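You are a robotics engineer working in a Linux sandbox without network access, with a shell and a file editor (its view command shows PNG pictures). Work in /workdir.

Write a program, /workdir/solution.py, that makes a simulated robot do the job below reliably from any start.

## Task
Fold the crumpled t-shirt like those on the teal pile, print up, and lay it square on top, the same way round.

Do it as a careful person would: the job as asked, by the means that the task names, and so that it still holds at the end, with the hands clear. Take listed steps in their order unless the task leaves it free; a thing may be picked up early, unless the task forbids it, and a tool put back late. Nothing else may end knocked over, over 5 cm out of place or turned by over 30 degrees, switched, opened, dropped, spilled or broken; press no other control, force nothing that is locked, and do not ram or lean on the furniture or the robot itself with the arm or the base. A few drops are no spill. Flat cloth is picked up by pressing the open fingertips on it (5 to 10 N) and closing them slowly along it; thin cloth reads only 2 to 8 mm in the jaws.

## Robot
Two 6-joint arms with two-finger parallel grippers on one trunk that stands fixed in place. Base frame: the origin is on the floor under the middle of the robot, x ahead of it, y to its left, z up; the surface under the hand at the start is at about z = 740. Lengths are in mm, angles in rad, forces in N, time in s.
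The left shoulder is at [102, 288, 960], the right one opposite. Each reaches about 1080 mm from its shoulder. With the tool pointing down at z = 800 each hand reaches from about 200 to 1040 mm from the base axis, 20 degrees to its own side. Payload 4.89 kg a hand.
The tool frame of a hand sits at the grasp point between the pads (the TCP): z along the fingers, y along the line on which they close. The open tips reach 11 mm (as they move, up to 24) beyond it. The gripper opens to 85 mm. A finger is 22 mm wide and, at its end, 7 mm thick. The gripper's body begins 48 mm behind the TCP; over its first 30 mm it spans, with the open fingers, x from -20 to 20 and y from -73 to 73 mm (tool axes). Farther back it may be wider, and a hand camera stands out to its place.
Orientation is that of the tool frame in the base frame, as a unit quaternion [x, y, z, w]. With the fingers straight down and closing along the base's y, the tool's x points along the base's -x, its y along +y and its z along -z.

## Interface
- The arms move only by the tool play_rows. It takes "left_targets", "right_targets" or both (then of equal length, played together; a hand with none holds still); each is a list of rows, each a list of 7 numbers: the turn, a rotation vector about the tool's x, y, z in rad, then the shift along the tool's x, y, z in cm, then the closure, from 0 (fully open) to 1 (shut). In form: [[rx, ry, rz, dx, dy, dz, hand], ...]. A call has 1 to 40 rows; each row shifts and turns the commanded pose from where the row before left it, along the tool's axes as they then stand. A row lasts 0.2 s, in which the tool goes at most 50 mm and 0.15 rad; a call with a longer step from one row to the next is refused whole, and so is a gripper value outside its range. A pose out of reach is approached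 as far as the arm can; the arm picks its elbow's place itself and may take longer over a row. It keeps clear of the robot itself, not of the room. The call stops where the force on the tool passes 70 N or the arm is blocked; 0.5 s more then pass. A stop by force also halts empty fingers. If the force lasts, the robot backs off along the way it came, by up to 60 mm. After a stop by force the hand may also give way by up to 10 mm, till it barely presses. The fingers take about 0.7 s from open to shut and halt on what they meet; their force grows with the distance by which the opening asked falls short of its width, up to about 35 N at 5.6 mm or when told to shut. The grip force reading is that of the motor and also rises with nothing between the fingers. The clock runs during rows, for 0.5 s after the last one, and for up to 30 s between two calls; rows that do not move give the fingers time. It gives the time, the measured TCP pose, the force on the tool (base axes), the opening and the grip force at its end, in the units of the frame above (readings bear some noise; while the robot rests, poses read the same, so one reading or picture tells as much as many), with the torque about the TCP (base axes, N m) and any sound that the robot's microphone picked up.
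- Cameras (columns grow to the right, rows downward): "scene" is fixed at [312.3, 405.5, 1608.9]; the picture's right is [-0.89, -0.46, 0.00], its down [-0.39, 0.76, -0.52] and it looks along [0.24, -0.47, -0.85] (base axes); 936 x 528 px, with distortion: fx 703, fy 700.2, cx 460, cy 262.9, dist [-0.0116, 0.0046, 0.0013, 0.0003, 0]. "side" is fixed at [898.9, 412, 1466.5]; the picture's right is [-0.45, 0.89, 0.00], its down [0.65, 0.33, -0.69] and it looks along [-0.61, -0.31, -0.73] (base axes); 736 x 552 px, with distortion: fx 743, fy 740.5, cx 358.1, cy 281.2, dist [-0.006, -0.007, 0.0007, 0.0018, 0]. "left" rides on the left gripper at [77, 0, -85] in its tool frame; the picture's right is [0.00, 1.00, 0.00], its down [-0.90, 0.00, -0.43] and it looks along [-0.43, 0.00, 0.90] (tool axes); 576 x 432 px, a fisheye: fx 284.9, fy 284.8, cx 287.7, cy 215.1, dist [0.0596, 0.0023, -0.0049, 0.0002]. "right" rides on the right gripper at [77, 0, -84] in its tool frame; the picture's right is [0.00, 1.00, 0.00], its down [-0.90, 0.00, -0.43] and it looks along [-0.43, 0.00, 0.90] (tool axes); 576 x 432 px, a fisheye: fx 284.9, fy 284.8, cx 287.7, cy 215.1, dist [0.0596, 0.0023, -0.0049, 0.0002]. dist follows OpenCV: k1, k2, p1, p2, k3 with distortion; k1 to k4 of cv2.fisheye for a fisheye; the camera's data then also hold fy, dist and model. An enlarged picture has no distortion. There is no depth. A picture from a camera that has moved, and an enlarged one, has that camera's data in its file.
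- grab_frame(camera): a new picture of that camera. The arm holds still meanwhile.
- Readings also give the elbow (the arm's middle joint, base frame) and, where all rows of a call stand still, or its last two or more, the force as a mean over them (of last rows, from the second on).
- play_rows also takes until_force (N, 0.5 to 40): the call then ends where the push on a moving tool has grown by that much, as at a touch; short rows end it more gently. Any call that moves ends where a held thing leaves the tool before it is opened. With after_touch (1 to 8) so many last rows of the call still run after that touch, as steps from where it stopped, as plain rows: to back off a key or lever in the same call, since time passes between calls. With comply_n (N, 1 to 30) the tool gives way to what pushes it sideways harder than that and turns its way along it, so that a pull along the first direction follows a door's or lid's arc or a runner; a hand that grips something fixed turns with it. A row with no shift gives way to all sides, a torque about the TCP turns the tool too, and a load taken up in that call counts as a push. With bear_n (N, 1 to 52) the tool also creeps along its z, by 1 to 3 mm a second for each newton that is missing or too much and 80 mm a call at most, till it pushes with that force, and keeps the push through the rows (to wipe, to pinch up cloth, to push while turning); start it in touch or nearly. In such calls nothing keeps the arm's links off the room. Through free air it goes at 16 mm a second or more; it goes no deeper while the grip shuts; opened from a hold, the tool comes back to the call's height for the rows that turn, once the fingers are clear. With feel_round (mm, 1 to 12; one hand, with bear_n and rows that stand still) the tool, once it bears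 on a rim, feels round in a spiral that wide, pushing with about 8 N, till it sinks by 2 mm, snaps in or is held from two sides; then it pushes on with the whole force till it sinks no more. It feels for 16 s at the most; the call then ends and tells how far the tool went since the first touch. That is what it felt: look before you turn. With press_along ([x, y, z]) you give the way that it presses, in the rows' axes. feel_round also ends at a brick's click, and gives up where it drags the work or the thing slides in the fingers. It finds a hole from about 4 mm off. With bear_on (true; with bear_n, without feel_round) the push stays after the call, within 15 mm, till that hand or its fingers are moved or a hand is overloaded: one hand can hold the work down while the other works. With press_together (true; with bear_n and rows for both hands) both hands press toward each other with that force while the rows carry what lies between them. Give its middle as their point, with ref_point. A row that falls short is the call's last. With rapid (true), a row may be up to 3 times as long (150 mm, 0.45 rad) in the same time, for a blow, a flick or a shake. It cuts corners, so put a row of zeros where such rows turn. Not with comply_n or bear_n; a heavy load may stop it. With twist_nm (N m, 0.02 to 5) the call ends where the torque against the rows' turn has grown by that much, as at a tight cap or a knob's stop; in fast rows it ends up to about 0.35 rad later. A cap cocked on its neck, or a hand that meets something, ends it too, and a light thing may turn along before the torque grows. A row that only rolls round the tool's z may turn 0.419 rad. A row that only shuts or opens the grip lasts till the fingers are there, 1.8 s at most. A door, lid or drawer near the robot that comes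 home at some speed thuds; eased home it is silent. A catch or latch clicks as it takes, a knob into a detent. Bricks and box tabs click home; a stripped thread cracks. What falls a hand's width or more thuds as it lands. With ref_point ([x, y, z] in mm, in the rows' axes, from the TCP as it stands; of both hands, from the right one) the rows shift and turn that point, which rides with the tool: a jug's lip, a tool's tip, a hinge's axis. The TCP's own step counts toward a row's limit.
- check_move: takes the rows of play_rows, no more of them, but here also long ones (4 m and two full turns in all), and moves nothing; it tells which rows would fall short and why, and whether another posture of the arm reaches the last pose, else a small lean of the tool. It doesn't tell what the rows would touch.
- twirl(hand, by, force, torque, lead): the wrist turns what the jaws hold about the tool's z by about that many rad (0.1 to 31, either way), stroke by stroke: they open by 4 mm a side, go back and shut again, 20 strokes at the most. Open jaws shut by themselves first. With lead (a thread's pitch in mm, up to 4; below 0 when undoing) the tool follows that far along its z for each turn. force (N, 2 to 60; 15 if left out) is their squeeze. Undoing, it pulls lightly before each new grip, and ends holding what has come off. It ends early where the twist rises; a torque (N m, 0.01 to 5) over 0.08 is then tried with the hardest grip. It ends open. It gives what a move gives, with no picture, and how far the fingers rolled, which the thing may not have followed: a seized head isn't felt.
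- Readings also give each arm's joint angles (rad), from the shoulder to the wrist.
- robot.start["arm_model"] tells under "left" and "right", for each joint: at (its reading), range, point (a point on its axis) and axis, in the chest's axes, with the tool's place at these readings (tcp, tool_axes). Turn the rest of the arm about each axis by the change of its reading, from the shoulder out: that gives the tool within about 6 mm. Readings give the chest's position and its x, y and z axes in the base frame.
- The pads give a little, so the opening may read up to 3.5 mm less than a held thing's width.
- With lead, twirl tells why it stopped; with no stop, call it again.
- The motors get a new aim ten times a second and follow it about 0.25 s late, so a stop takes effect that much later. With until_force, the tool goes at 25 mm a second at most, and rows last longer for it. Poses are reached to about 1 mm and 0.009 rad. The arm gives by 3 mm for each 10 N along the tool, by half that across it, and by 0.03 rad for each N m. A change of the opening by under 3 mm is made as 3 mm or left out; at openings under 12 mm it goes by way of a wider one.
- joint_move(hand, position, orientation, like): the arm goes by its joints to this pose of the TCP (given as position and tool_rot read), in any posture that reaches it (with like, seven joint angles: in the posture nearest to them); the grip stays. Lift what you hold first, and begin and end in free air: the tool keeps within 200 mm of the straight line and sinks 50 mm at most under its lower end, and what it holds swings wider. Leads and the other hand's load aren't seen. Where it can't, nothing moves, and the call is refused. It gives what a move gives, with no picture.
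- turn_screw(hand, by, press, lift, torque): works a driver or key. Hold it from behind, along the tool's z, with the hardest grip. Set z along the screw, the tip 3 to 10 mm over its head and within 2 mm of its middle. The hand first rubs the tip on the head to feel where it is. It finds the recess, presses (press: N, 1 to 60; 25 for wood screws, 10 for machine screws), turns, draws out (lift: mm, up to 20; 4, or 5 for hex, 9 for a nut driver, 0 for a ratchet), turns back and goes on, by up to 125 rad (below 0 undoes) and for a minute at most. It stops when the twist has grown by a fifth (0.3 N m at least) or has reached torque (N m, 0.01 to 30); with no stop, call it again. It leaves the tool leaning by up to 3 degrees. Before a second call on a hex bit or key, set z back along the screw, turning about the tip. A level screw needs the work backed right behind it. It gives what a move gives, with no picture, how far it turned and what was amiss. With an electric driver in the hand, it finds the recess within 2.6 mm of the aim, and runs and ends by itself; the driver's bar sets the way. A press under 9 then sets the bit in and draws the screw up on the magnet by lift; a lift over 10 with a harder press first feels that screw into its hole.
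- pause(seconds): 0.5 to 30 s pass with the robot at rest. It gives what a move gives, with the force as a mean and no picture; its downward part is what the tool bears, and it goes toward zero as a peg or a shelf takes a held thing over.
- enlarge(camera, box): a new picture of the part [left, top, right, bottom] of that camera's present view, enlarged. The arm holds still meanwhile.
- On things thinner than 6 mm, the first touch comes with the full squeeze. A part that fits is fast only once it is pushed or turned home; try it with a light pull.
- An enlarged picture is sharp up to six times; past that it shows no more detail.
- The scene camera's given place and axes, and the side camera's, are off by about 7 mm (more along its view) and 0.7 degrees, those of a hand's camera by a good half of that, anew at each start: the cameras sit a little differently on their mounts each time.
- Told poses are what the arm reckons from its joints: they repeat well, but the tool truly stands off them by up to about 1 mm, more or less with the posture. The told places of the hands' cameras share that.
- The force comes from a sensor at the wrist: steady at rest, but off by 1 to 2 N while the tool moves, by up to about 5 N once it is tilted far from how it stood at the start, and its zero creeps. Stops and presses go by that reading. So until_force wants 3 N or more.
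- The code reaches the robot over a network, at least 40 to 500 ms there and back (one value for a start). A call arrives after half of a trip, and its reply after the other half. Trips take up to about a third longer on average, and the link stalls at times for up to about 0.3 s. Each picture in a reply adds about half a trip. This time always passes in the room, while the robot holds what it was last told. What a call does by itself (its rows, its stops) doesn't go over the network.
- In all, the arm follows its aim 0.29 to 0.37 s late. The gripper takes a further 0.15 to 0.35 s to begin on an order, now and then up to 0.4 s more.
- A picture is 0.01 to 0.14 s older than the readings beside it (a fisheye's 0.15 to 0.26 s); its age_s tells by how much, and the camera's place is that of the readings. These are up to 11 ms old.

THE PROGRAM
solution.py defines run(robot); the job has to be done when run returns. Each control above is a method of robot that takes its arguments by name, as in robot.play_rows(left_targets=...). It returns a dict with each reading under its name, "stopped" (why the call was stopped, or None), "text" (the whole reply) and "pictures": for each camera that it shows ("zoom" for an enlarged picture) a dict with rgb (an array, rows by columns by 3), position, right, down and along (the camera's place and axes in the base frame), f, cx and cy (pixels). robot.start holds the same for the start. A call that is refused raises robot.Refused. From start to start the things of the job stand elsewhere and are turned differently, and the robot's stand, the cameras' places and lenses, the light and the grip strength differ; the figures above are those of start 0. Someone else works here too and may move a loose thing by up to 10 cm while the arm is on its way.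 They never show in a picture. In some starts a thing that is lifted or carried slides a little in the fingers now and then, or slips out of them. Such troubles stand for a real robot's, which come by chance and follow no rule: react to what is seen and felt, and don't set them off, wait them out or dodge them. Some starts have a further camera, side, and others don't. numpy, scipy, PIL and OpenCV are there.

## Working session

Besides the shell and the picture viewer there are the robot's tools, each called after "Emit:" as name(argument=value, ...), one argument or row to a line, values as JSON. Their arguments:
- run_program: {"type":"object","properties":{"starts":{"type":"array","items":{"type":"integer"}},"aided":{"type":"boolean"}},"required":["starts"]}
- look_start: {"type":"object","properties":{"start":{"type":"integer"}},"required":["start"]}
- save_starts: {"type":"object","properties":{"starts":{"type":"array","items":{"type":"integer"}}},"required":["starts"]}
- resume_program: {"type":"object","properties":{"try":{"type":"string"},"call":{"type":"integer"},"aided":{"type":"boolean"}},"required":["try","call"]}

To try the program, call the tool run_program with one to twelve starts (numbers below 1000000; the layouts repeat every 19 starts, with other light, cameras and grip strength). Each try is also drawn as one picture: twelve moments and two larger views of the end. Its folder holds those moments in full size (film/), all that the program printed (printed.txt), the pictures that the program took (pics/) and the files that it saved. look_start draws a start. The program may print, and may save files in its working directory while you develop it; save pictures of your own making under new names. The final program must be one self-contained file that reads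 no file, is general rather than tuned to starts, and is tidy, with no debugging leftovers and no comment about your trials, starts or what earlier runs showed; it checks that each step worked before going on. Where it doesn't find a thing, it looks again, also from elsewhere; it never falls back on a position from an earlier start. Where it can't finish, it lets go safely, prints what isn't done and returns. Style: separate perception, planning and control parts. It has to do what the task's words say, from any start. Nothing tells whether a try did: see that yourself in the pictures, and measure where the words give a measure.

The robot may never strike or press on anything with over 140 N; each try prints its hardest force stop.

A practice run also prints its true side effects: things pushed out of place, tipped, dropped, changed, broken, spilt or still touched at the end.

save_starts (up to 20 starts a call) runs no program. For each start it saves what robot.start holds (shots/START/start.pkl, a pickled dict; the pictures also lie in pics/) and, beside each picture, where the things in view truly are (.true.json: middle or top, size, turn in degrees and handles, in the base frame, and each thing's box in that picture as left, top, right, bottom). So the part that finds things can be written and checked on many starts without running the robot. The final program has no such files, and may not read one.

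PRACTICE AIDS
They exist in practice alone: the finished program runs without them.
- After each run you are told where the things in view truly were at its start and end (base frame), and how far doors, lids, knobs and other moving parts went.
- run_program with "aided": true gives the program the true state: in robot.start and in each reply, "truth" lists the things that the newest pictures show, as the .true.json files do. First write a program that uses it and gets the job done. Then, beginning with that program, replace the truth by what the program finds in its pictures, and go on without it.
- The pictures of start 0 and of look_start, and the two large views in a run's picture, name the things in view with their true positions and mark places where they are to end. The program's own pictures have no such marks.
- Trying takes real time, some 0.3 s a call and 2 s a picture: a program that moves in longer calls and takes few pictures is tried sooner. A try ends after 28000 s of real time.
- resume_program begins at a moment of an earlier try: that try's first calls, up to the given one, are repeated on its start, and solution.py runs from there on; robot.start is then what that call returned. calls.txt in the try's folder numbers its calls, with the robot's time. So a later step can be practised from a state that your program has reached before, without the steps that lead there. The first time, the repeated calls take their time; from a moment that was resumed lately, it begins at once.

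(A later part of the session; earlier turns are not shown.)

```bash
cd /workdir; cat src/b_perception.py
```

```text
# --------------------------------------------------------------------------
# Perception
# --------------------------------------------------------------------------

TABLE = 740.0        # height of the work surface
CELL = 3.0           # size of a cell of the plan views


def project(picture, points):
    """Columns and rows at which a hand camera sees base-frame points; far off where it cannot."""
    offset = points - picture["position"]
    x, y, z = (offset @ picture[axis] for axis in ("right", "down", "along"))
    radius = np.hypot(x, y) + 1e-9
    angle = np.arctan2(radius, z)
    scale = angle * np.polyval([*picture["dist"][3::-1], 1], angle ** 2) / radius
    scale = np.where(angle < 1.2, scale, 1e9)
    return picture["f"] * x * scale + picture["cx"], picture["fy"] * y * scale + picture["cy"]


def classify(rgb):
    """Per pixel: brightness, and whether it is teal cloth, yellow print or orange print."""
    image = cv2.GaussianBlur(rgb.astype("f4"), (0, 0), 0.7) + 1
    grey = image.mean(2)
    image /= np.median(image[grey > np.percentile(grey, 75)], axis=0)
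    red, green, blue = np.moveaxis(image, 2, 0)
    teal = (red < 0.38 * (green + blue)) & (green > 0.06) & (green < 0.8) & (blue < 1.4 * green)
    warm = (blue < 0.55 * red) & (red > 0.25)
    yellow = warm & (green > 0.68 * red)
    return np.dstack([np.log(grey), teal, yellow, warm & ~yellow]).astype("f4")


def free_sight(picture, chains):
    """The pixels that no finger and no arm (chains of spheres: x, y, z, radius) hides."""
    free = np.ones(picture["rgb"].shape[:2], "u1")
    free[int(0.8 * len(free)):] = 0
    for chain in chains:
        chain = np.linspace(chain[:-1], chain[1:], 6).reshape(-1, 4)
        columns, rows = project(picture, chain[:, :3])
        sizes = 1.3 * picture["f"] * chain[:, 3] / norm(chain[:, :3] - picture["position"])
        for column, row, size in zip(columns, rows, sizes):
            if abs(column) + abs(row) < 3000:
                cv2.circle(free, (int(column), int(row)), int(size), 0, -1)
    return free


def signed_depth(mask):
    """How far each cell lies inside a region; negative outside."""
    return (ndi.distance_transform_edt(mask) - ndi.distance_transform_edt(~mask) + 0.5 - mask) * CELL


class Patch:
    """A region of the plan, with its outline."""

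    def __init__(self, mask, origin):
        cells = np.argwhere(mask)
        low = cells.min(0) - 60
        self.origin = origin + low * CELL
        self.points = origin + cells * CELL
        self.area = len(cells) * CELL ** 2
        self.centre = self.points.mean(0)
        self.mask = np.zeros(cells.max(0) - low + 60, bool)
        self.mask[tuple((cells - low).T)] = True
        self.depths = ndi.gaussian_filter(signed_depth(self.mask), 0.7)
        self.slopes = np.dstack(np.gradient(ndi.gaussian_filter(self.depths, 2)))
        contours = cv2.findContours(self.mask.astype("u1"), cv2.RETR_EXTERNAL, cv2.CHAIN_APPROX_NONE)[0]
        line = ndi.gaussian_filter1d(max(contours, key=len)[:, 0, ::-1] * CELL, 1, axis=0, mode="wrap")
        length = np.r_[0, np.cumsum(norm(np.diff(line, axis=0)))]
        marks = np.arange(0, length[-1], 6.0)
        line = self.origin + np.c_[np.interp(marks, length, line[:, 0]), np.interp(marks, length, line[:, 1])]
        self.normals = -self.inward(line)
        self.outline = line + self.normals * CELL / 2

    @classmethod
    def of_polygon(cls, corners):
        origin = corners.min(0)
        fine = np.round((corners - origin) / CELL * 8).astype("i4")
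        mask = np.zeros(fine.max(0) // 8 + 2, "u1")
        cv2.fillPoly(mask, [fine[:, ::-1].copy()], 1, shift=3)
        return cls(mask > 0, origin)

    def cell(self, points):
        index = np.clip(np.rint((points - self.origin) / CELL), 0, np.array(self.mask.shape) - 1).astype(int)
        return index[..., 0], index[..., 1]

    def depth(self, points):
        """How far points lie inside the outline; negative outside."""
        return self.depths[self.cell(points)]

    def inward(self, points):
        return unit(self.slopes[self.cell(points)])

    def tips(self):
        """The outline's jutting points as (point, inward direction, sharpness), the sharpest first."""
        fill = ndi.gaussian_filter(self.mask.astype("f4"), 28 / CELL)[self.cell(self.outline)]
        found = []
        for index in np.argsort(fill):
            point = self.outline[index]
            if fill[index] < 0.44 and all(norm(point - other) > 60 for other, _, _ in found):
                near = self.points[norm(self.points - point) < 50]
                found.append((point, unit(near.mean(0) - point), 1 - 2 * fill[index]))
        return found


class Plan:
    """What the pictures show on a level plane. Cloth is where no picture sees anything else."""

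    def __init__(self, pictures, low, high, height=TABLE + 4):
        self.origin = np.array(low, float)
        self.grid = np.stack(np.meshgrid(*(np.arange(a, b, CELL) for a, b in zip(low, high)), indexing="ij"), -1)
        points = np.dstack([self.grid, np.full(self.grid.shape[:2], height)])
        layers = []
        for picture in pictures:
            maps = [part.astype("f4") for part in project(picture, points)]
            layer = cv2.remap(picture["classes"], *maps, cv2.INTER_LINEAR)
            layer[cv2.remap(picture["free"], *maps, cv2.INTER_NEAREST) == 0] = np.nan
            layers.append(layer)
        layers = np.array(layers)
        sees = ~np.isnan(layers[..., 0])
        self.seen = sees.any(0)
        self.brightness = layers[..., 0]
        self.yellow, self.orange = (np.nansum(layers[..., k], 0) > 0.4 * sees.sum(0) for k in (2, 3))
        depths = np.zeros(sees.shape)
        for depth, layer, visible in zip(depths, layers, sees):
            cloth = ndi.binary_fill_holes(ndi.binary_closing(layer[..., 1:].sum(-1) > 0.5, iterations=2))
            depth[visible] = signed_depth(cloth | ~visible)[visible]
        self.cloth = (depths.sum(0) > 0) & (depths.min(0) > -5)
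        self.parallax = np.ptp(depths, axis=0) * sees.all(0)

    def patches(self, allowed=True):
        """The larger pieces of cloth, the largest first."""
        labels, count = ndi.label(ndi.binary_opening(ndi.binary_fill_holes(self.cloth & allowed)))
        sizes = np.bincount(labels.ravel())[1:] * CELL ** 2
        return [Patch(labels == k + 1, self.origin) for k in np.argsort(-sizes) if sizes[k] > 12000]

    def shows_all(self, patch):
        rim = np.rint((patch.outline + 9 * patch.normals - self.origin) / CELL).astype(int)
        return self.seen[tuple(np.clip(rim, 0, np.array(self.seen.shape) - 1).T)].mean() > 0.98

    def parallax_at(self, point):
        """How far the pictures disagree about the outline here: little where it lies on the plane."""
        return self.parallax[norm(self.grid - point) < 25].mean()

    def squares(self, patch):
        """The middles of the print's yellow and orange squares on a patch; None for a hidden one."""
        middles = []
        for colour in (self.yellow, self.orange):
            marks = ndi.binary_opening(ndi.binary_fill_holes(colour), iterations=2) & (patch.depth(self.grid) > 0)
            labels, count = ndi.label(ndi.binary_closing(marks, iterations=2))
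            square = self.grid[labels == np.bincount(labels.ravel())[1:].argmax() + 1] if count else []
            middles.append(vec(cv2.minAreaRect(square.astype("f4"))[0]) if len(square) * CELL ** 2 > 1500 else None)
        return middles

    def edge(self, axis, start, sign, band):
        """Where the bare table top ends, going from `start` along an axis within a band of the other."""
        grid = np.moveaxis(self.grid, axis, 0)[::sign]
        along, other = grid[:, 0, axis], grid[0, :, 1 - axis]
        bare = np.where(ndi.binary_dilation(self.cloth, iterations=8), np.nan, self.brightness)
        bare = np.moveaxis(bare, axis + 1, 0)[::sign, :, (other > band[0]) & (other < band[1])]
        steps = np.diff(bare, axis=0).reshape(len(bare) - 1, -1)
        slope = np.array([np.nanmedian(step) if np.isfinite(step).sum() > 20 else 0 for step in steps])
        falls = np.flatnonzero(((along[1:] - start) * sign > 0) & (np.convolve(slope, np.ones(10), "same") < -0.09))
        if not len(falls):
            raise Trouble("an edge of the table is not in view")
        return along[1 + falls[0] + slope[falls[0]:falls[0] + 20].argmin()]


class Frame(namedtuple("Frame", "origin angle")):
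    """A place and heading on the plan. A shirt's x runs across it, its y from the collar to the hem."""

    def vector(self, local):
        axis = direction(self.angle)
        return np.asarray(local, float) @ np.array([axis, across(axis)])

    def point(self, local):
        return self.origin + self.vector(local)

    def local(self, points):
        return Frame(0, -self.angle).vector(points - self.origin)


# The flat shirt: half of its outline from the back of the neck round to the hem, and its print.
HALF_OUTLINE = np.array([[0, 26], [42, 20], [76, 0], [92, 15], [201, 56], [358, 168],
                         [282, 287], [236, 268], [235, 665]], float)
SHIRT = Patch.of_polygon(np.vstack([HALF_OUTLINE, HALF_OUTLINE[:0:-1] * [-1, 1]]))
LENGTH = HALF_OUTLINE[-1, 1]
PRINT_LEVEL, PRINT_PITCH = 196.0, 138.0


def print_frame(yellow, orange):
    """The shirt's frame as its two coloured squares give it, if both show at their proper distance."""
    if yellow is None or orange is None or abs(norm(yellow - orange) / PRINT_PITCH - 1) > 0.2:
        return None
    frame = Frame((yellow + orange) / 2, heading(yellow - orange))
    return Frame(frame.point([0, -PRINT_LEVEL]), frame.angle)


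class Match:
    """The pose of the flat shirt that explains most of a patch's outline."""

    def __init__(self, patch, squares):
        self.patch = patch
        frames = [self.refine(frame) for frame in self.guesses()]
        printed = print_frame(*squares)
        if printed:
            frames.append(self.refine(printed))

        def shows_print(frame):
            spots = [frame.point([side * PRINT_PITCH / 2, PRINT_LEVEL]) for side in (1, -1)]
            return sum(seen is not None and norm(seen - spot) < 50 for seen, spot in zip(squares, spots))

        scores = [self.score(frame.local(patch.outline), Frame(0, -frame.angle).vector(patch.normals), 7)
                  * 6 + 200 * shows_print(frame) for frame in frames]
        self.frame, self.quality = frames[np.argmax(scores)], max(scores)
        self.print_up = shows_print(self.frame) > 0

    @staticmethod
    def score(points, normals, spread):
        depth = SHIRT.depth(points)
        along = np.exp(-0.5 * (depth / spread) ** 2) * (dot(SHIRT.inward(points), normals) < -0.85)
        return (along - np.clip((-depth - 15) / 40, 0, 0.6)).sum(-1)

    def guesses(self):
        """The best distinct ways of laying a piece of the shirt's outline on a piece of the patch's."""
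        def pieces(outline, every):
            ahead, behind = np.roll(outline, -7, 0)[::every], np.roll(outline, 7, 0)[::every]
            return (ahead + behind) / 2 @ [1, 1j], unit(ahead - behind) @ [1, 1j]

        (places, runs), (own_places, own_runs) = pieces(self.patch.outline, 8), pieces(SHIRT.outline, 2)
        turns = (runs[:, None] / own_runs).ravel()
        origins = np.repeat(places, len(own_places)) - turns * np.tile(own_places, len(places))
        points = (self.patch.outline[::5] @ [1, 1j] - origins[:, None]) / turns[:, None]
        normals = self.patch.normals[::5] @ [1, 1j] / turns[:, None]
        scores = self.score(np.dstack([points.real, points.imag]), np.dstack([normals.real, normals.imag]), 12)
        kept = []
        for k in np.argsort(-scores)[:300]:
            if len(kept) < 12 and all(abs(origins[k] - origins[j]) + 300 * abs(turns[k] - turns[j]) > 60 for j in kept):
                kept.append(k)
        return [Frame(vec(origins[k].real, origins[k].imag), np.angle(turns[k])) for k in kept]

    def refine(self, frame, centre=np.zeros(2), radius=np.inf, spreads=(20, 14, 10, 8, 7, 7)):
        """The frame moved to fit the patch's outline, within a radius round a point of the shirt."""
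        lever = min(radius, 300)
        for spread in spreads:
            points = frame.local(self.patch.outline)
            depth, inward = SHIRT.depth(points), SHIRT.inward(points)
            agree = (dot(frame.vector(inward), self.patch.normals) < -0.8) & (norm(points - centre) < radius)
            weight = np.exp(-0.25 * (depth / spread) ** 2) * agree
            rates = np.c_[inward, dot(across(points - centre), inward) / lever] * weight[:, None]
            change = np.linalg.solve(rates.T @ rates + 0.3 * np.eye(3), rates.T @ (depth * weight))
            moved = Frame(frame.point(centre + change[:2]), frame.angle + change[2] / lever)
            frame = Frame(moved.point(-centre), moved.angle)
        return frame

    def fits(self, frame):
        """Which points of the flat shirt's outline the patch's outline follows."""
        points = frame.point(SHIRT.outline)
        return ((abs(self.patch.depth(points)) < 10)
                & (dot(self.patch.inward(points), frame.vector(SHIRT.normals)) < -0.75))

    def part(self, centre, radius):
        """The frame of the part of the shirt round a point of its outline, if that part lies flat."""
        frame = self.refine(self.frame, centre, radius, (45, 35, 25, 18, 12, 9, 7))
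        near = norm(SHIRT.outline - centre) < radius
        if self.fits(frame)[near].mean() > 0.7 and abs(wrap(frame.angle - self.frame.angle)) < 0.4:
            return frame
        return None


class Block(namedtuple("Block", "frame width length")):
    """The rectangle of a folded shirt; the frame's origin is the middle of its collar end."""

    def centre(self):
        return self.frame.point([0, self.length / 2])

    def moved(self, shift):
        return Block(Frame(self.frame.origin + shift, self.frame.angle), self.width, self.length)

    def distance(self, points):
        return (abs(self.frame.local(points) - [0, self.length / 2]) - [self.width / 2, self.length / 2]).max(-1)


Room = namedtuple("Room", "front back right left height pile pile_top")


def boxiness(patch):
    """The share of its smallest enclosing rectangle that a patch fills."""
    return patch.area / np.prod(np.array(cv2.minAreaRect(patch.points.astype("f4"))[1]) + CELL)


def squared_frame(patch, frame):
    """A shirt's frame, turned about its print until it runs along the patch's long edges."""
    pivot, angle = frame.point([0, PRINT_LEVEL]), frame.angle
    for _ in range(2):
        turned = Frame(pivot, angle)
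        points, normals = turned.local(patch.outline), Frame(0, -angle).vector(patch.normals)
        sides = [points[side * normals[:, 0] > 0.9] for side in (1, -1)]
        angle -= np.mean([np.polyfit(side[:, 1], side[:, 0], 1)[0] for side in sides if len(side) > 10] or [0])
    return Frame(Frame(pivot, angle).point([0, -PRINT_LEVEL]), angle)


def borders(patch, frame):
    """A folded shirt's outline points in its frame: the side at -x, the side at +x, the end at +y."""
    points, normals = frame.local(patch.outline), Frame(0, -frame.angle).vector(patch.normals)
    return points[normals[:, 0] < -0.7], points[normals[:, 0] > 0.7], points[normals[:, 1] > 0.7]


class Folded(Block):
    """A shirt that lies print up with its sides folded under, and how neat it is."""

    @classmethod
    def of(cls, plan, patch):
        frame = print_frame(*plan.squares(patch))
        if not frame or boxiness(patch) < 0.7:
            return None
        frame = squared_frame(patch, frame)
        edges = borders(patch, frame)
        low, high, end = (np.median(edge[:, axis]) for edge, axis in zip(edges, (0, 0, 1)))
        points = frame.local(patch.outline)
        tips = [min(points[(side * points[:, 0] > 30) & (side * points[:, 0] < 115)], key=lambda p: p[1],
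                    default=np.zeros(2)) for side in (1, -1)]
        collar = np.mean(tips, axis=0)
        self = cls(Frame(frame.point([(low + high) / 2, collar[1]]), frame.angle), high - low, end - collar[1])
        self.off_centre = (collar[0] - low - high) / 2
        self.jutting = self.distance(patch.outline).max()
        return self if self.width < 380 else None


def measure_pile(pictures, near):
    """The top shirt of the pile and its height, from two pictures of its print."""
    def print_on(views, height):
        plan = Plan(views, near - 330, near + 330, height)
        patch = max(plan.patches(), key=lambda p: p.depth(near), default=None)
        frame = patch and print_frame(*plan.squares(patch))
        if not frame:
            raise Trouble("the pile's print is not in view")
        return patch, frame

    eyes = np.array([picture["position"] for picture in pictures])
    spots = np.array([print_on([picture], TABLE)[1].point([0, PRINT_LEVEL]) for picture in pictures])
    slopes = (eyes[:, :2] - spots) / (eyes[:, 2:] - TABLE)
    top = TABLE - (spots[0] - spots[1]) @ (slopes[0] - slopes[1]) / norm(slopes[0] - slopes[1]) ** 2
    patch, frame = print_on(pictures, top - 0.3 * (top - TABLE))
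    frame = squared_frame(patch, frame)
    low, high = frame.local(patch.outline).min(0), frame.local(patch.outline).max(0)
    return Block(Frame(frame.point([0, low[1]]), frame.angle), 2 * min(-low[0], high[0]), high[1] - low[1]), top


def measure_room(pictures, pile, pile_top):
    plan = Plan(pictures, (100, -1400), (1500, 1400), TABLE)
    x, y = pile.centre()
    front, back = (plan.edge(0, x, sign, (y - 150, y + 900)) for sign in (-1, 1))
    right, left = (plan.edge(1, y, sign, (front + 20, back - 60)) for sign in (-1, 1))
    return Room(front, back, right, left, TABLE, pile, pile_top)
```

```bash
cd /workdir; cat src/d_plans.py src/e_control.py
```

```text
# --------------------------------------------------------------------------
# Planning: where to take the cloth
# --------------------------------------------------------------------------

Spot = namedtuple("Spot", "point closing")     # a place to pinch, and the line on which the fingers close
Hold = namedtuple("Hold", "spots span depth")  # two spots, the cloth between them and how far it hangs

SHOULDER, HEM_CORNER = HALF_OUTLINE[[4, 8]]
REACH = HALF_OUTLINE[:, 0].max()
PINCH_GAP = 48.0


def tip_spot(tip, inset=22):
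    return Spot(tip[0] + inset * tip[1], tip[1])


def edge_spot(patch, frame, local, inward):
    """The first spot, going inward near a point of the shirt, where both fingertips stand on the cloth."""
    inward = frame.vector(unit(vec(inward)))
    line = frame.point(local) + np.arange(-20, 60)[:, None] * inward
    finger = (PINCH_GAP / 2 + 4) * across(inward)
    depths = np.minimum(patch.depth(line + finger), patch.depth(line - finger))
    return Spot(line[np.argmax(depths >= min(15, depths.max()))], across(inward))


class Side:
    """What shows of one side of a matched shirt: the frames of its shoulder and hem, and its hem corner."""

    def __init__(self, match, sign):
        self.match, self.sign = match, sign
        self.shoulder = match.part(vec(170 * sign, 45), 180)
        self.hem = match.part(HEM_CORNER * [sign, 1], 150)
        corner = (self.hem or match.frame).point(HEM_CORNER * [sign, 1])
        tips = [tip for tip in match.patch.tips() if norm(tip[0] - corner) < (40 if self.hem else 130)]
        self.corner = tip_spot(tips[0], 32) if tips else None

    def seam_hold(self):
        """Shoulder and hem corner: the shirt hangs open from them."""
        if not (self.shoulder and self.corner):
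            return None
        shoulder = edge_spot(self.match.patch, self.shoulder, SHOULDER * [self.sign, 1], [-0.4 * self.sign, 0.9])
        return Hold([shoulder, self.corner], norm(HEM_CORNER - SHOULDER), SHOULDER[0] + REACH)

    def rough_hold(self):
        """The edges nearest to shoulder and hem corner of a shirt that lies mostly open."""
        patch, frame = self.match.patch, self.match.frame
        if patch.area < 0.62 * SHIRT.area:
            return None
        edges = [patch.outline[norm(patch.outline - frame.point(local * [self.sign, 1])).argmin()]
                 for local in (SHOULDER, HEM_CORNER)]
        return Hold([tip_spot((edge, unit(patch.centre - edge)), 32) for edge in edges],
                    norm(HEM_CORNER - SHOULDER), SHOULDER[0] + REACH)

    def fold_hold(self, width):
        """Both ends of the side fold of a shirt that lies flat and print up."""
        patch = self.match.patch
        if not (self.shoulder and self.hem and self.match.print_up and patch.area > 0.75 * SHIRT.area):
            return None
        x, top = self.sign * width / 2, np.interp(width / 2, *HALF_OUTLINE[:6].T)
        ends = self.shoulder.point([x, top]), self.hem.point([x, LENGTH])
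        if abs(norm(ends[0] - ends[1]) + top - LENGTH) > 50:
            return None
        return Hold([edge_spot(patch, self.shoulder, [x, top], [0, 1]), edge_spot(patch, self.hem, [x, LENGTH], [0, -1])],
                    LENGTH - top, width / 2 + REACH)


def cross_spots(patch, folded, level):
    """Spots on both long edges of a folded shirt, so far from its collar, for the left and the right hand."""
    return {hand: edge_spot(patch, folded.frame, [SIDE[hand] * folded.width / 2, level], [-SIDE[hand], 0])
            for hand in HANDS}


def loose_tips(plan, patch):
    """The jutting points of a heap, those that are sharp and lie on the table first."""
    tips = sorted(patch.tips(), key=lambda tip: plan.parallax_at(tip[0]) / 60 - tip[2] - 0.1 * tip[1][0])
    return [tip_spot(tip) for tip in tips]


def tail_spot(patch, held):
    """The end of a drawn-out bundle that is farthest from the hand that holds it."""
    end = patch.outline[norm(patch.outline - held).argmax()]
    return tip_spot((end, unit(patch.points[norm(patch.points - end) < 50].mean(0) - end)))


# --------------------------------------------------------------------------
# Planning: how the hands get there
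# --------------------------------------------------------------------------

def fingertip(gap):
    """How far the fingertips stand beyond the TCP at this opening."""
    return 11 + 13 * (1 - (gap / FULL_GAP) ** 2.4)


def yaw_of(axes):
    return wrap(heading(axes[:, 1]) - math.pi / 2)


def view_pose(eye, pitch):
    """The open hand's pose whose camera stands at `eye` and looks `pitch` ahead of straight down."""
    axes = tool_axes(0, pitch - 0.44)
    return Pose(vec(eye) - axes @ [77, 0, -85], axes, FULL_GAP)


def pinch_poses(paths, hand, spot, floor, gap, turn, care):
    """Poses with both fingertips on a spot that stay comfortable after a turn; with costs and spheres."""
    skew, flip, tilt = (part.ravel() for part in np.meshgrid(
        np.arange(-5, 5) * math.pi / 10, [1, -1], np.arange(-5, 6) * 0.15))
    yaw = wrap(heading(spot.closing) + flip * math.pi / 2 + skew)
    axes = rotation(yaw[:, None] * UP) @ rotation(tilt[:, None] * [0, -1, 0]) @ tool_axes()
    points = vec(spot.point, floor) - fingertip(gap) * axes[..., 2] + 11 * abs(axes[:, 2, :1]) * UP
    joints, usable = paths.feasible(hand, points, axes)
    usable &= paths.feasible(hand, points + 80 * UP, axes)[1] & (abs(yaw + turn) < 2.2)
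    usable &= paths.arms[hand].slack(points, axes) > 22
    costs = care * abs(skew) + 1.5 * abs(tilt) + 0.1 * abs(joints[:, 5]) + 0.2 * abs(yaw + turn)
    return costs[usable], points[usable], axes[usable], paths.arms[hand].solve(points, axes)[1][usable]


def pinch_choices(paths, spots, floor, gap, turn, care):
    """Poses (hand -> Pose) for pinching the spots (hand -> Spot) at once, with their cost, the best first."""
    costs, points, axes, spheres = zip(*(pinch_poses(paths, hand, spot, floor, gap, turn, care)
                                         for hand, spot in spots.items()))
    total = costs[0]
    if len(spots) == 2:
        apart = norm(spheres[0][:, None, 4:, None] - spheres[1][:, None, 4:]) - Arm.RADII[4:, None] - Arm.RADII[4:]
        apart = apart.min((2, 3))
        total = costs[0][:, None] + costs[1] + 0.02 * np.maximum(90 - apart, 0) + np.where(apart < 35, np.inf, 0)
    for flat in np.argsort(total, None)[:24]:
        if total.flat[flat] < np.inf:
            picks = zip(spots, points, axes, np.unravel_index(flat, total.shape))
            yield total.flat[flat], {hand: Pose(p[k], a[k], gap) for hand, p, a, k in picks}


def shifted(poses, shift):
    return {hand: pose._replace(point=pose.point + shift) for hand, pose in poses.items()}


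def approaches(now, poses):
    """Ways to hover over the poses: from above, or low from each hand's own side."""
    hover = shifted(poses, 30 * UP)
    yield [{hand: pose._replace(point=vec(pose.point[:2], np.clip(now[hand].point[2], *pose.point[2] + [50, 180])))
            for hand, pose in poses.items()}, hover]
    for spread in ((0, 200), (200, 0), (200, 200), (0, 350), (350, 0)) if len(poses) == 2 else ():
        yield [{hand: poses[hand]._replace(point=poses[hand].point + [0, SIDE[hand] * out, 130])
                for hand, out in zip(HANDS, spread)}, shifted(poses, 80 * UP), hover]


class Line(namedtuple("Line", "span yaws")):
    """Both hands side by side with cloth between them."""

    def straight(self):
        return self._replace(yaws=dict.fromkeys(HANDS, 0.0))

    def eased(self, slack):
        return self._replace(span=self.span - slack)

    def at(self, x, y, z, tilt=0.0, angle=0.0):
        """The poses with their middle at a place, facing the heading `angle` and tilted toward it."""
        half = self.span / 2 * across(direction(angle))
        axes = rotation([0, 0, angle]) @ rotation([0, -tilt, 0])
        return {hand: Pose(vec(vec(x, y) + SIDE[hand] * half, z), axes @ tool_axes(self.yaws[hand])) for hand in HANDS}


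def line_of(poses):
    """Two holding hands as they will stand side by side."""
    apart = poses["left"].point - poses["right"].point
    turn = wrap(math.pi / 2 - heading(apart))
    return Line(norm(apart), {hand: np.clip(wrap(yaw_of(poses[hand].axes) + turn), -2.2, 2.2) for hand in HANDS})


def lifts(poses, x, y, z):
    """Ways for two hands to lift what they hold and to stand side by side at a place or a little ahead of it."""
    line = line_of(poses)
    middle = (poses["left"].point + poses["right"].point)[:2] / 2
    for ahead, rise, turned in itertools.product((0, 80), (300, 130), (line, line.straight())):
        yield [shifted(poses, 60 * UP), turned.eased(20).at(np.clip(middle[0], 450, 680), middle[1], TABLE + rise),
               turned.at(x + ahead, y, z)]


def lays(line, target, floor):
    """Ways for two hands to lay a hanging folded shirt on a block's place, its collar first."""
    angle = wrap(target.frame.angle - math.pi / 2)
    start, end = target.frame.point([0, -25]), target.frame.point([0, target.length - 18])
    top = floor + target.length + fingertip(0)
    for tilt in (0.8, 0.55, 0.3):
        yield [line.at(*start, top + 40, 0, angle), line.at(*start, top, 0, angle), line.at(*end, floor + 36, tilt, angle)]


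def pushes(pile, shift):
    """Ways for open fingertips, side by side on a long side of the pile, to slide it along the table."""
    way = unit(shift)
    touch = pile.centre() - way * (pile.width / 2)
    for tilt, hand in itertools.product((0.45, 0.3, 0.15, 0, -0.12, -0.24), HANDS[::-1]):
        axes = tool_axes(-math.pi / 2, -tilt * np.sign(way[1]))
        tips = vec(touch - 11 * math.cos(tilt) * way, TABLE + 5 + 11 * abs(math.sin(tilt)))
        yield [{hand: Pose(tips - fingertip(FULL_GAP) * axes[:, 2] + vec(step, rise), axes, FULL_GAP)}
               for step, rise in ((-25 * way, 130), (-25 * way, 0), (shift, 0), (shift - 30 * way, 0), (shift - 30 * way, 130))]
# --------------------------------------------------------------------------
# Control
# --------------------------------------------------------------------------

FAST, BRISK, CALM, SLOW = 140, 100, 70, 40   # mm a row
PINCH_FORCE, FIRM_GRIP = 7.0, 12.0


class Hands:
    """Plays checked paths on the robot and makes sure that they were followed."""

    def __init__(self, robot):
        self.robot, self.state, self.paths = robot, robot.start, Paths(robot.start)
        self.gaps = {hand: FULL_GAP for hand in HANDS}

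    def poses(self):
        return {hand: Pose(vec(self.state[hand + "_position"]),
                           Rotation.from_quat(self.state[hand + "_tool_rot"]).as_matrix(), self.gaps[hand])
                for hand in HANDS}

    def holding(self):
        return [hand for hand in HANDS if self.gaps[hand] == 0
                and self.state[hand + "_finger_gap"] > 0.7 and self.state[hand + "_grip_force"] > 0.8]

    def span(self):
        return norm(vec(self.state["left_position"]) - self.state["right_position"])

    def call(self, rows, **options):
        try:
            self.state = self.robot.play_rows(**{hand + "_targets": r for hand, r in rows.items()}, **options)
        except self.robot.Refused as refusal:
            raise Trouble(f"a move was refused: {refusal}")
        for hand, r in rows.items():
            self.gaps[hand] = FULL_GAP * (1 - r[-1][6])

    def move(self, legs, step):
        tracks, held = self.paths.thin(self.paths.tracks(self.poses(), legs), step), self.holding()
        rows = {}
        for hand in {hand for leg in legs for hand in leg}:
            points, axes, gaps = tracks[hand]
            shifts = (np.diff(points, axis=0)[:, None] @ axes[:-1])[:, 0] / 10
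            rows[hand] = np.c_[turn_between(axes[:-1], axes[1:]), shifts, 1 - gaps[1:] / FULL_GAP].tolist()
        for first in range(0, len(tracks["left"].point) - 1, 40):
            self.call({hand: r[first:first + 40] for hand, r in rows.items()},
                      **({"rapid": True} if step > 48 else {}))
            if self.state["stopped"]:
                raise Trouble(f"a move was stopped: {self.state['stopped']}")
        for hand, pose in self.poses().items():
            if norm(pose.point - tracks[hand].point[-1]) > 20:
                raise Trouble(f"the {hand} hand fell short")
        self.check_hold(held)

    def check_hold(self, hands):
        for hand in set(hands) - set(self.holding()):
            raise Trouble(f"the {hand} hand has no cloth")

    def go(self, options, step):
        """Follows the first list of legs that the arms can follow."""
        legs = self.paths.first(self.poses(), options)
        if not legs:
            raise Trouble("the hands cannot get there")
        self.move(legs, step)
        return legs

    def travel(self, goals):
        """Takes empty hands to the first of the goals (hand -> Pose) that they reach, straight or by a detour."""
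        goals, now = list(goals), self.poses()
        detours = [[]] + [[{hand: Pose(vec(x, now[hand].point[1] + SIDE[hand] * out, max(now[hand].point[2], 1000)),
                                       tool_axes(yaw * yaw_of(now[hand].axes))) for hand in HANDS}]
                          for yaw, out, x in itertools.product((1, 0), (0, 150), (560, 680))]
        self.go((detour + [goal] for detour in detours for goal in goals), FAST)

    def set_gaps(self, hands, gaps, **options):
        self.call({hand: [[0.0] * 6 + [1 - gap / FULL_GAP] for gap in gaps] for hand in hands}, **options)

    def pinch(self, choices):
        """Presses the open fingertips on the cloth at the first poses that can be reached, and shuts them."""
        now = self.poses()
        legs = self.go((way for poses in choices for way in approaches(now, poses)), FAST)
        self.move([shifted(legs[-1], -23 * UP)], 20)
        empty = list(legs[-1])
        for gap in (PINCH_GAP, 62, 75):
            self.set_gaps(empty, [0.7 * gap, 0.4 * gap, 0], bear_n=PINCH_FORCE)
            empty = [hand for hand in empty if hand not in self.holding()]
            if not empty or gap == 75:
                break
            now = self.poses()
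            self.move([{hand: Pose(now[hand].point + 15 * UP) for hand in empty}], 20)
            self.set_gaps(empty, [gap + 14])
            self.move([{hand: Pose(now[hand].point) for hand in empty}], 20)
        self.check_hold(legs[-1])
        self.tighten()

    def tighten(self):
        """Shuts again those fingers that have halted on the soft cloth before they squeezed it."""
        for gap in (6, 4, 6, 8):
            weak = [hand for hand in self.holding() if self.state[hand + "_grip_force"] < FIRM_GRIP]
            if weak:
                self.set_gaps(weak, [gap, 0])

    def stretch(self, most, force):
        """Draws the hands apart until the cloth between them is taut."""
        now = self.poses()
        apart = unit(now["left"].point - now["right"].point)
        reach = max(most - self.span(), 10) / 2
        for share in (1, 0.7, 0.4, 0.1):
            ends = {hand: now[hand].point + SIDE[hand] * apart * reach * share for hand in HANDS}
            if all(self.paths.feasible(hand, ends[hand], now[hand].axes)[1] for hand in HANDS):
                break
        count = math.ceil(reach * share / 20)
        self.call({hand: [[0.0, 0.0, 0.0, *((ends[hand] - pose.point) @ pose.axes / count / 10).tolist(), 1.0]] * count
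                   for hand, pose in now.items()}, until_force=force)
        self.check_hold(HANDS)

    def release(self, hands):
        """Opens the fingers and draws them up out of the cloth."""
        self.set_gaps(hands, [PINCH_GAP])
        now = self.poses()
        self.go(([{hand: Pose(now[hand].point + 70 * UP - back * now[hand].axes[:, 2]) for hand in hands}]
                 for back in (40, 0, -25)), 46)

    def pictures(self, hands):
        """New pictures from the hands' cameras, classified and with the robot masked out."""
        pictures = []
        for hand in hands:
            picture = dict(self.robot.grab_frame(camera=hand)["pictures"][hand])
            picture.update({key: vec(picture[key]) for key in ("position", "right", "down", "along")})
            picture["classes"] = classify(picture["rgb"])
            picture["free"] = free_sight(picture, self.paths.in_view(hand, self.poses()))
            pictures.append(picture)
        return pictures
```

```bash
cd /workdir; cat src/f_job.py; cat hx/base.py hx/res.py hx/film.py; cat mk.py
```

```text
# --------------------------------------------------------------------------
# The job
# --------------------------------------------------------------------------

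TIP = fingertip(0)
ROUNDS = 14


class Job:
    """Looks at the shirt, takes the step that its state calls for, and looks again."""

    def __init__(self, robot):
        self.hands = Hands(robot)
        self.paths = self.hands.paths
        self.room = None
        self.tried = Counter()

    # Looking

    def survey(self):
        for middle in (0, -250, 250):
            pictures = []
            for pitch in (0.35, 0.75):
                self.hands.go(([{hand: view_pose((400, middle + SIDE[hand] * 330, z), pitch) for hand in HANDS}]
                               for z in (1480, 1400, 1300)), FAST)
                pictures += self.hands.pictures(HANDS)
            patches = Plan(pictures, (100, -1400), (1500, 1400)).patches()
            for patch in sorted(patches, key=lambda p: -boxiness(p))[:2]:
                try:
                    pile, top = self.look_at_pile(patch.centre)
                    if top < TABLE + 12 or pile.length > 480:
                        raise Trouble("that is not the pile")
                    self.room = self.paths.room = measure_room(pictures, pile, top)
                    return
                except Trouble as trouble:
                    print(f"Looking again: {trouble}.")
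        raise Trouble("the pile and its table were not found")

    def look_at_pile(self, near):
        pictures = []
        for y in near[1] + np.array([220, -20] if near[1] < -280 else [60, -180]):
            self.hands.go(([{"right": view_pose((x, y, 1270), math.atan2(near[0] - x, 500) + 0.2)}]
                           for x in np.maximum(near[0] - [60, 140, 220], 330)), FAST)
            pictures += self.hands.pictures(["right"])
        return measure_pile(pictures, near)

    def eye(self, y, z):
        """A place from which a camera sees the table from its front to its back."""
        x = np.clip(self.room.front + 130, 330, 450)
        return view_pose((x, y, z), math.atan2(self.room.front - 60 - x, z - TABLE) + 0.72)

    def look(self, y, hands=HANDS):
        """The plan and the loose shirt on it, looking first at `y` and then from elsewhere."""
        room = self.room
        for middle in (y, self.middle() - 200, self.middle() + 200):
            offset = 240 * (len(hands) - 1)
            self.hands.travel({hand: self.eye(share * middle + SIDE[hand] * offset, z) for hand in hands}
                              for z in (1480, 1400, 1300) for share in (1, 0.7, 0.3))
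            plan = Plan(self.hands.pictures(hands), (room.front - 12, room.right), (room.back, room.left))
            patches = plan.patches(room.pile.distance(plan.grid) > 45)
            if patches:
                return plan, patches[0]
        raise Trouble("the shirt is not in view")

    def middle(self):
        """The y at which both hands best work on the free part of the table."""
        return np.clip(0, self.room.pile.centre()[1] + 590, self.room.left - 400)

    # Taking and laying down

    def choices(self, spots, turn=0.0, care=1.0):
        return list(pinch_choices(self.paths, spots, TABLE, PINCH_GAP, turn, care))

    def pair_choices(self, pairs, hang, care=1.0):
        """Poses for pinching one of the pairs (left, right) from which the cloth can be lifted to hang."""
        choices = []
        for left, right in pairs:
            turn = wrap(math.pi / 2 - heading(left.point - right.point))
            choices += self.choices({"left": left, "right": right}, turn, care) if abs(turn) < 2 else []
        usable = (poses for _, poses in sorted(choices, key=lambda choice: choice[0])
                  if self.paths.first(self.hands.poses(), approaches(self.hands.poses(), poses))
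                  and self.paths.first(poses, lifts(poses, *hang)))
        return list(itertools.islice(usable, 1))

    def spreading(self, depth):
        """Where cloth that hangs so far is to hang before it is spread, and the x at which it is to end."""
        end = min(max(self.room.front - 60, 360) + depth, self.room.back - 80)
        return (max(end - depth - 130, 320), self.middle(), TABLE + depth + TIP + 40), end

    def spread(self, most, depth):
        """Hangs the cloth taut between both hands and drags it flat onto the table, away from the robot."""
        hang, end = self.spreading(depth)
        self.hands.go(lifts(self.hands.poses(), *hang), BRISK)
        self.hands.stretch(most, 3)
        line = line_of(self.hands.poses()).eased(10)
        self.hands.go(([turned.at(x - 50, hang[1], TABLE + 70), turned.at(x, hang[1], TABLE + 40)]
                       for x in end - np.arange(0, 300, 25) for turned in (line, line.straight())), CALM)
        self.hands.release(HANDS)

    def draw_out(self, hand):
        """Hangs the shirt from one hand, lays it out long, takes its lowest end too and spreads it."""
        room, other, side = self.room, OTHER[hand], SIDE[hand]
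        now = self.hands.poses()
        x = np.clip(room.front + 280, 520, 680)
        first, last = (room.pile.centre()[1] + 290, room.left - 110)[::side]
        rest = {other: Pose(vec(380, SIDE[other] * 450, 1300), tool_axes(), FULL_GAP)}
        self.hands.go(([{hand: Pose(now[hand].point + 100 * UP), **rest},
                        {hand: Pose(vec(x - nearer, first + side * along, TABLE + 850), tool_axes())}]
                       for along in range(0, 500, 60) for nearer in (0, 80)), FAST)
        first = self.hands.poses()[hand].point[1]
        last = first + side * min(830, side * (last - first))
        self.hands.go(([{hand: Pose(vec(x, last - side * short, TABLE + 90), tool_axes())}]
                       for short in (0, 60, 120, 180)), BRISK)
        held = self.hands.poses()[hand].point[:2]
        tail = tail_spot(self.look(held[1] - side * 650, [other])[1], held)
        self.hands.pinch(poses for _, poses in self.choices({other: tail}))
        self.spread(860, 500)

    def open_out(self, hold):
        """Hangs the shirt from one side and spreads it; this also turns it over."""
        choices = self.pair_choices(itertools.permutations(hold.spots), self.spreading(hold.depth)[0])
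        if choices:
            self.hands.pinch(choices)
            self.spread(hold.span + 60, hold.depth)
        return bool(choices)

    def fold_sides(self, hold, body):
        """Lifts one side fold, so that its flap falls behind, and lays the rest down in a zigzag."""
        y, width = self.middle(), self.size().width
        for left, right in sorted(itertools.permutations(hold.spots), key=lambda pair: -pair[0].point[1]):
            way = np.sign(dot(across(right.point - left.point), body - left.point))
            turn = max(self.room.front + 60, 450) + width * (way > 0)
            hang = turn - way * (hold.depth - width + 90), y, TABLE + hold.depth + TIP + 30
            choices = self.pair_choices([(left, right)], hang, care=4)
            if choices:
                break
        else:
            return False
        self.hands.pinch(choices)
        self.hands.go(lifts(self.hands.poses(), *hang), BRISK)
        self.hands.stretch(hold.span + 40, 4)
        line = line_of(self.hands.poses()).eased(4)
        self.hands.move([line.at(turn, y, TABLE + width + TIP + 20)], 46)
        self.hands.go(([line.at(turn - way * (width - 10), y, TABLE + 38, way * tilt)] for tilt in (0.8, 0.4, 0)), 46)
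        self.hands.release(HANDS)
        return True

    def carry(self, patch, folded, target, floor):
        """Lifts a folded shirt where its last fold is to be and lays it down on a block's place."""
        spots = cross_spots(patch, folded, target.length)
        hang = 540, np.clip(folded.centre()[1], -150, 150), self.room.pile_top + target.length + TIP + 40
        choices = self.pair_choices([(spots["left"], spots["right"])], hang, care=4)
        if not choices:
            raise Trouble("the hands cannot take the folded shirt")
        self.hands.pinch(choices)
        self.hands.go(lifts(self.hands.poses(), *hang), CALM)
        self.hands.stretch(target.width + 10, 3)
        self.hands.go(lays(line_of(self.hands.poses()).eased(2), target, floor), SLOW)
        self.hands.release(HANDS)

    # The pile

    def size(self):
        """The block that the folded shirt is to fill."""
        return self.room.pile._replace(width=284, length=364)

    def note_pile(self, pile):
        self.room = self.paths.room = self.room._replace(pile=pile)

    def places(self):
        """Where the pile and, on the table to its left, the folded shirt are best within reach of both hands."""
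        room, pile = self.room, self.size()
        y = min(np.interp(pile.centre()[0], (450, 750), (0, -165)), room.left - 500)
        stand = pile.moved([0, y - pile.centre()[1]])
        return stand, Block(Frame(vec(max(room.front + 40, 380) + pile.length, y + 340), math.pi / 2), *pile[1:])

    def slide_pile(self, goal):
        pile = self.room.pile
        shift = goal - pile.centre()
        self.paths.room = self.room._replace(pile_top=TABLE)
        try:
            legs = self.paths.first(self.hands.poses(), pushes(pile, shift))
            if not legs:
                raise Trouble("no hand can slide the pile")
            self.hands.move(legs[:1], FAST)
            self.hands.move(legs[1:], 30)
            pile = pile.moved(shift)
        finally:
            self.note_pile(pile)

    def stack(self, patch, folded):
        stand, bench = self.places()
        if stand.distance(patch.outline).min() < 25:
            self.carry(patch, folded, bench, TABLE)
            return False
        home = self.room.pile.centre()
        self.slide_pile(stand.centre())
        self.note_pile(self.look_at_pile(stand.centre())[0])
        self.carry(patch, folded, self.size(), self.room.pile_top)
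        self.look_at_pile(self.room.pile.centre())
        self.slide_pile(home)
        self.look_at_pile(home)
        return True

    # Deciding

    def step(self):
        plan, patch = self.look(self.middle())
        folded = Folded.of(plan, patch)
        if folded:
            return self.stack(patch, folded)
        match = Match(patch, plan.squares(patch))
        sides = [Side(match, sign) for sign in (1, -1)] if match.quality > 500 else []
        sides.sort(key=lambda side: match.frame.vector([side.sign, 0])[0])
        if any(self.fold_sides(hold, patch.centre) for hold in (side.fold_hold(self.size().width) for side in sides) if hold):
            return False
        if any(self.open_out(hold) for hold in [*map(Side.seam_hold, sides), *map(Side.rough_hold, sides)] if hold):
            return False
        tips = loose_tips(plan, patch)
        skip = self.tried["tip"] % 3
        self.tried["tip"] += 1
        spots = [side.corner for side in sides if side.hem and side.corner] + tips[skip:] + tips[:skip]
        self.hands.pinch(poses for spot in spots for _, poses in self.choices({"left": spot}))
        self.draw_out("left")
        return False

    def recover(self):
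        """Gets on from a failed step: a shirt that hangs from one hand is drawn out, else it is let go."""
        self.hands.set_gaps([hand for hand in HANDS if self.hands.gaps[hand] == 0] or HANDS, [0, 0])
        now = self.hands.poses()
        high = [hand for hand in self.hands.holding() if now[hand].point[2] > TABLE + 150]
        if high:
            self.hands.set_gaps([OTHER[high[0]]], [FULL_GAP])
            self.draw_out(high[0])
        else:
            self.hands.release(HANDS)

    def work(self):
        self.survey()
        action = self.step
        for _ in range(ROUNDS):
            try:
                if action():
                    return
                action = self.step
            except Trouble as trouble:
                print(f"Trying again: {trouble}.")
                action = self.recover
        raise Trouble("the shirt is not folded on the pile")


def run(robot):
    try:
        Job(robot).work()
    except Trouble as trouble:
        print(f"Not done: {trouble}.")
# ---- dev harness: logging
import os as _os, re as _re, time as _time, pickle as _pickle, sys as _sys, traceback as _tb
_log=open('log.txt','a',buffering=1); _t0=_time.time(); _n=[0]
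def say(*a): _print(*a,file=_log)
_print=print
def print(*a): say('>>',*a); _print(*[str(x)[:150] for x in a])
def _who(): return '/'.join([f.name for f in _tb.extract_stack() if f.filename==_who.__code__.co_filename and f.name not in('run','work','step','_call','_who','call','move','set_gaps','_pictures','f','go','<genexpr>')][-2:])
_oc=Hands.call
def _call(s,rows,**o):
    _oc(s,rows,**o); _n[0]+=1; st=s.state
    say(f"#{_n[0]} {_who()} n{len(next(iter(rows.values())))} real {_time.time()-_t0:.0f} clk {st['clock']} {(st['stopped'] or '')[:70]}",*[f"{h[0]}{np.round(st[h+'_position']).astype(int).tolist()} F{st[h+'_contact_force']} gap {st[h+'_finger_gap']} gf {st[h+'_grip_force']}" for h in HANDS if h in rows])
    extra=[l[:200] for l in st['text'].split('\n') if l and not _re.match(r'(clock|left_|right_|chest|left joints|right joints|stopped in row)',l)]
    if extra: say('    ',extra)
Hands.call=_call
_op=Hands.pictures
def _pictures(s,hands):
    ps=_op(s,hands); _n[0]+=len(ps)
    _pickle.dump(([{k:v for k,v in p.items() if k!='classes'} for p in ps],s.paths.room and [*s.paths.room[:5],[*s.paths.room.pile.frame,*s.paths.room.pile[1:]],s.paths.room.pile_top]),open(f'p{_n[0]:03d}.pkl','wb')); say(f'#{_n[0]} pictures',hands); return ps
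Hands.pictures=_pictures
def snap(job,cam='scene'):
    r=job.hands.robot.grab_frame(camera=cam); _n[0]+=1; cv2.imwrite(f's{_n[0]:03d}_{cam}.jpg',r['pictures'][cam]['rgb'][:,:,::-1]); return r
_os_=Job.survey
def _survey(s):
    _os_(s); r=s.room; say('room',np.round(r[:5]),'pile',r.pile.centre().round(),round(math.degrees(r.pile.frame.angle),1),np.round(r.pile[1:]),round(r.pile_top))
Job.survey=_survey
_om=Match.__init__
def _match(s,patch,sq):
    _om(s,patch,sq); say('match',round(s.quality),'up',s.print_up,'area',patch.area,[''.join(k[0] for k in('shoulder','hem','corner') if getattr(Side(s,g),k)) for g in (1,-1)])
Match.__init__=_match
def _wrap(name):
    o=getattr(Job,name)
    def f(s,*a,**k): say('DO',name); return o(s,*a,**k)
    setattr(Job,name,f)
for _k in('draw_out','open_out','fold_sides'): _wrap(_k)
START=int(_re.search(r'start(\d+)',_os.getcwd()).group(1))
_fo=Folded.of.__func__
def _fof(c,plan,patch):
    f=_fo(c,plan,patch)
    if f: say('folded',f.centre().round(),round(math.degrees(f.frame.angle),1),'w',round(f.width),'l',round(f.length),'off',round(f.off_centre),'jut',round(f.jutting),'box',round(boxiness(patch),2))
    return f
Folded.of=classmethod(_fof)
_wrap('carry')
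_wrap('slide_pile')
_lp=Job.look_at_pile
def _lap(s,near):
    p,t=_lp(s,near); say('pile',p.centre().round(),round(math.degrees(p.frame.angle),1),np.round(p[1:]),round(t),'print',p.frame.point([0,PRINT_LEVEL]).round()); return p,t
Job.look_at_pile=_lap
_why=[]; _ot=Paths.tracks
def _tracks(s,now,legs):
    try: return _ot(s,now,legs)
    except Trouble as t: _why.append(str(t)[4:]); raise
Paths.tracks=_tracks
_og=Hands.go
def go(s,options,step):
    del _why[:]
    try: return _og(s,options,step)
    except Trouble as t: say('WHY',_who(),dict(Counter(_why))); raise
Hands.go=go
# ---- dev harness: resuming
def resumed(robot,pkl):
    say('start keys',list(robot.start))
    first=_pickle.load(open(f'/workdir/shots/{START%19}/start.pkl','rb'))
    for k,v in first.items():
        if k in('arm_model','chest position','chest axes'): robot.start.setdefault(k,v)
    job=Job(robot); ps,r=_pickle.load(open('/workdir/runs/'+pkl,'rb'))
    job.room=job.paths.room=Room(*r[:5],Block(Frame(*r[5][:2]),*r[5][2:]),r[6])
    if 'left_position' not in robot.start: job.hands.state=robot.pause(seconds=0.5)
    job.hands.gaps={h:(0 if job.hands.state[h+'_finger_gap']<15 else FULL_GAP) for h in HANDS}
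    for p in ps: p['classes']=classify(p['rgb'])
    room=job.room
    plan=Plan(ps,(room.front-12,room.right),(room.back,room.left)); patch=plan.patches(room.pile.distance(plan.grid)>45)[0]
    return job,plan,patch
def shot(job,tag,cams=HANDS):
    for c in cams:
        r=job.hands.robot.grab_frame(camera=c); _n[0]+=1; cv2.imwrite(f'x_{tag}_{c}.jpg',r['pictures'][c]['rgb'][:,:,::-1])
def truth(job,tag):
    r=snap(job); say(tag,[{k:t.get(k) for k in('centre','size','own_corners','neck','lies_open')} for t in r.get('truth',[])[:1]])
def bench(job,length): return Block(Frame(vec(max(job.room.front+60,420)+length,job.middle()),math.pi/2),284,length)
def close(job,c):
    H=job.hands; H.go(([{'left':view_pose((x,c[1]+30,1250),math.atan2(c[0]-x,500)+.1),'right':Pose(vec(420,-520,1250),tool_axes())}] for x in (c[0]-100,c[0]-200,400)),FAST); H.pictures(['left'])
_om_=Hands.move
FILM=[False]
def move(s,legs,step):
    _om_(s,legs,step)
    if FILM[0]: snap(FILM[0]); snap(FILM[0],'side')
Hands.move=move
def filmed(job):
    H=job.hands; _st=H.stretch; _rl=H.release
    def st(*a): _st(*a); FILM[0]=job; snap(job); snap(job,'side')
    def rl(*a): FILM[0]=None; _rl(*a)
    H.stretch=st; H.release=rl
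"""concatenate the parts; with an argument, append a dev harness"""
import sys,glob
src='\n\n'.join(open(f).read() for f in sorted(glob.glob('/workdir/src/[a-z]_*.py')))
open('/workdir/final.py','w').write(src)
if len(sys.argv)>1:
    src+='\n\n'+open('/workdir/hx/base.py').read()+'\n\n'+''.join(open(f'/workdir/hx/{a}.py').read() for a in sys.argv[1:] if a!='base')
open('/workdir/solution.py','w').write(src)
```

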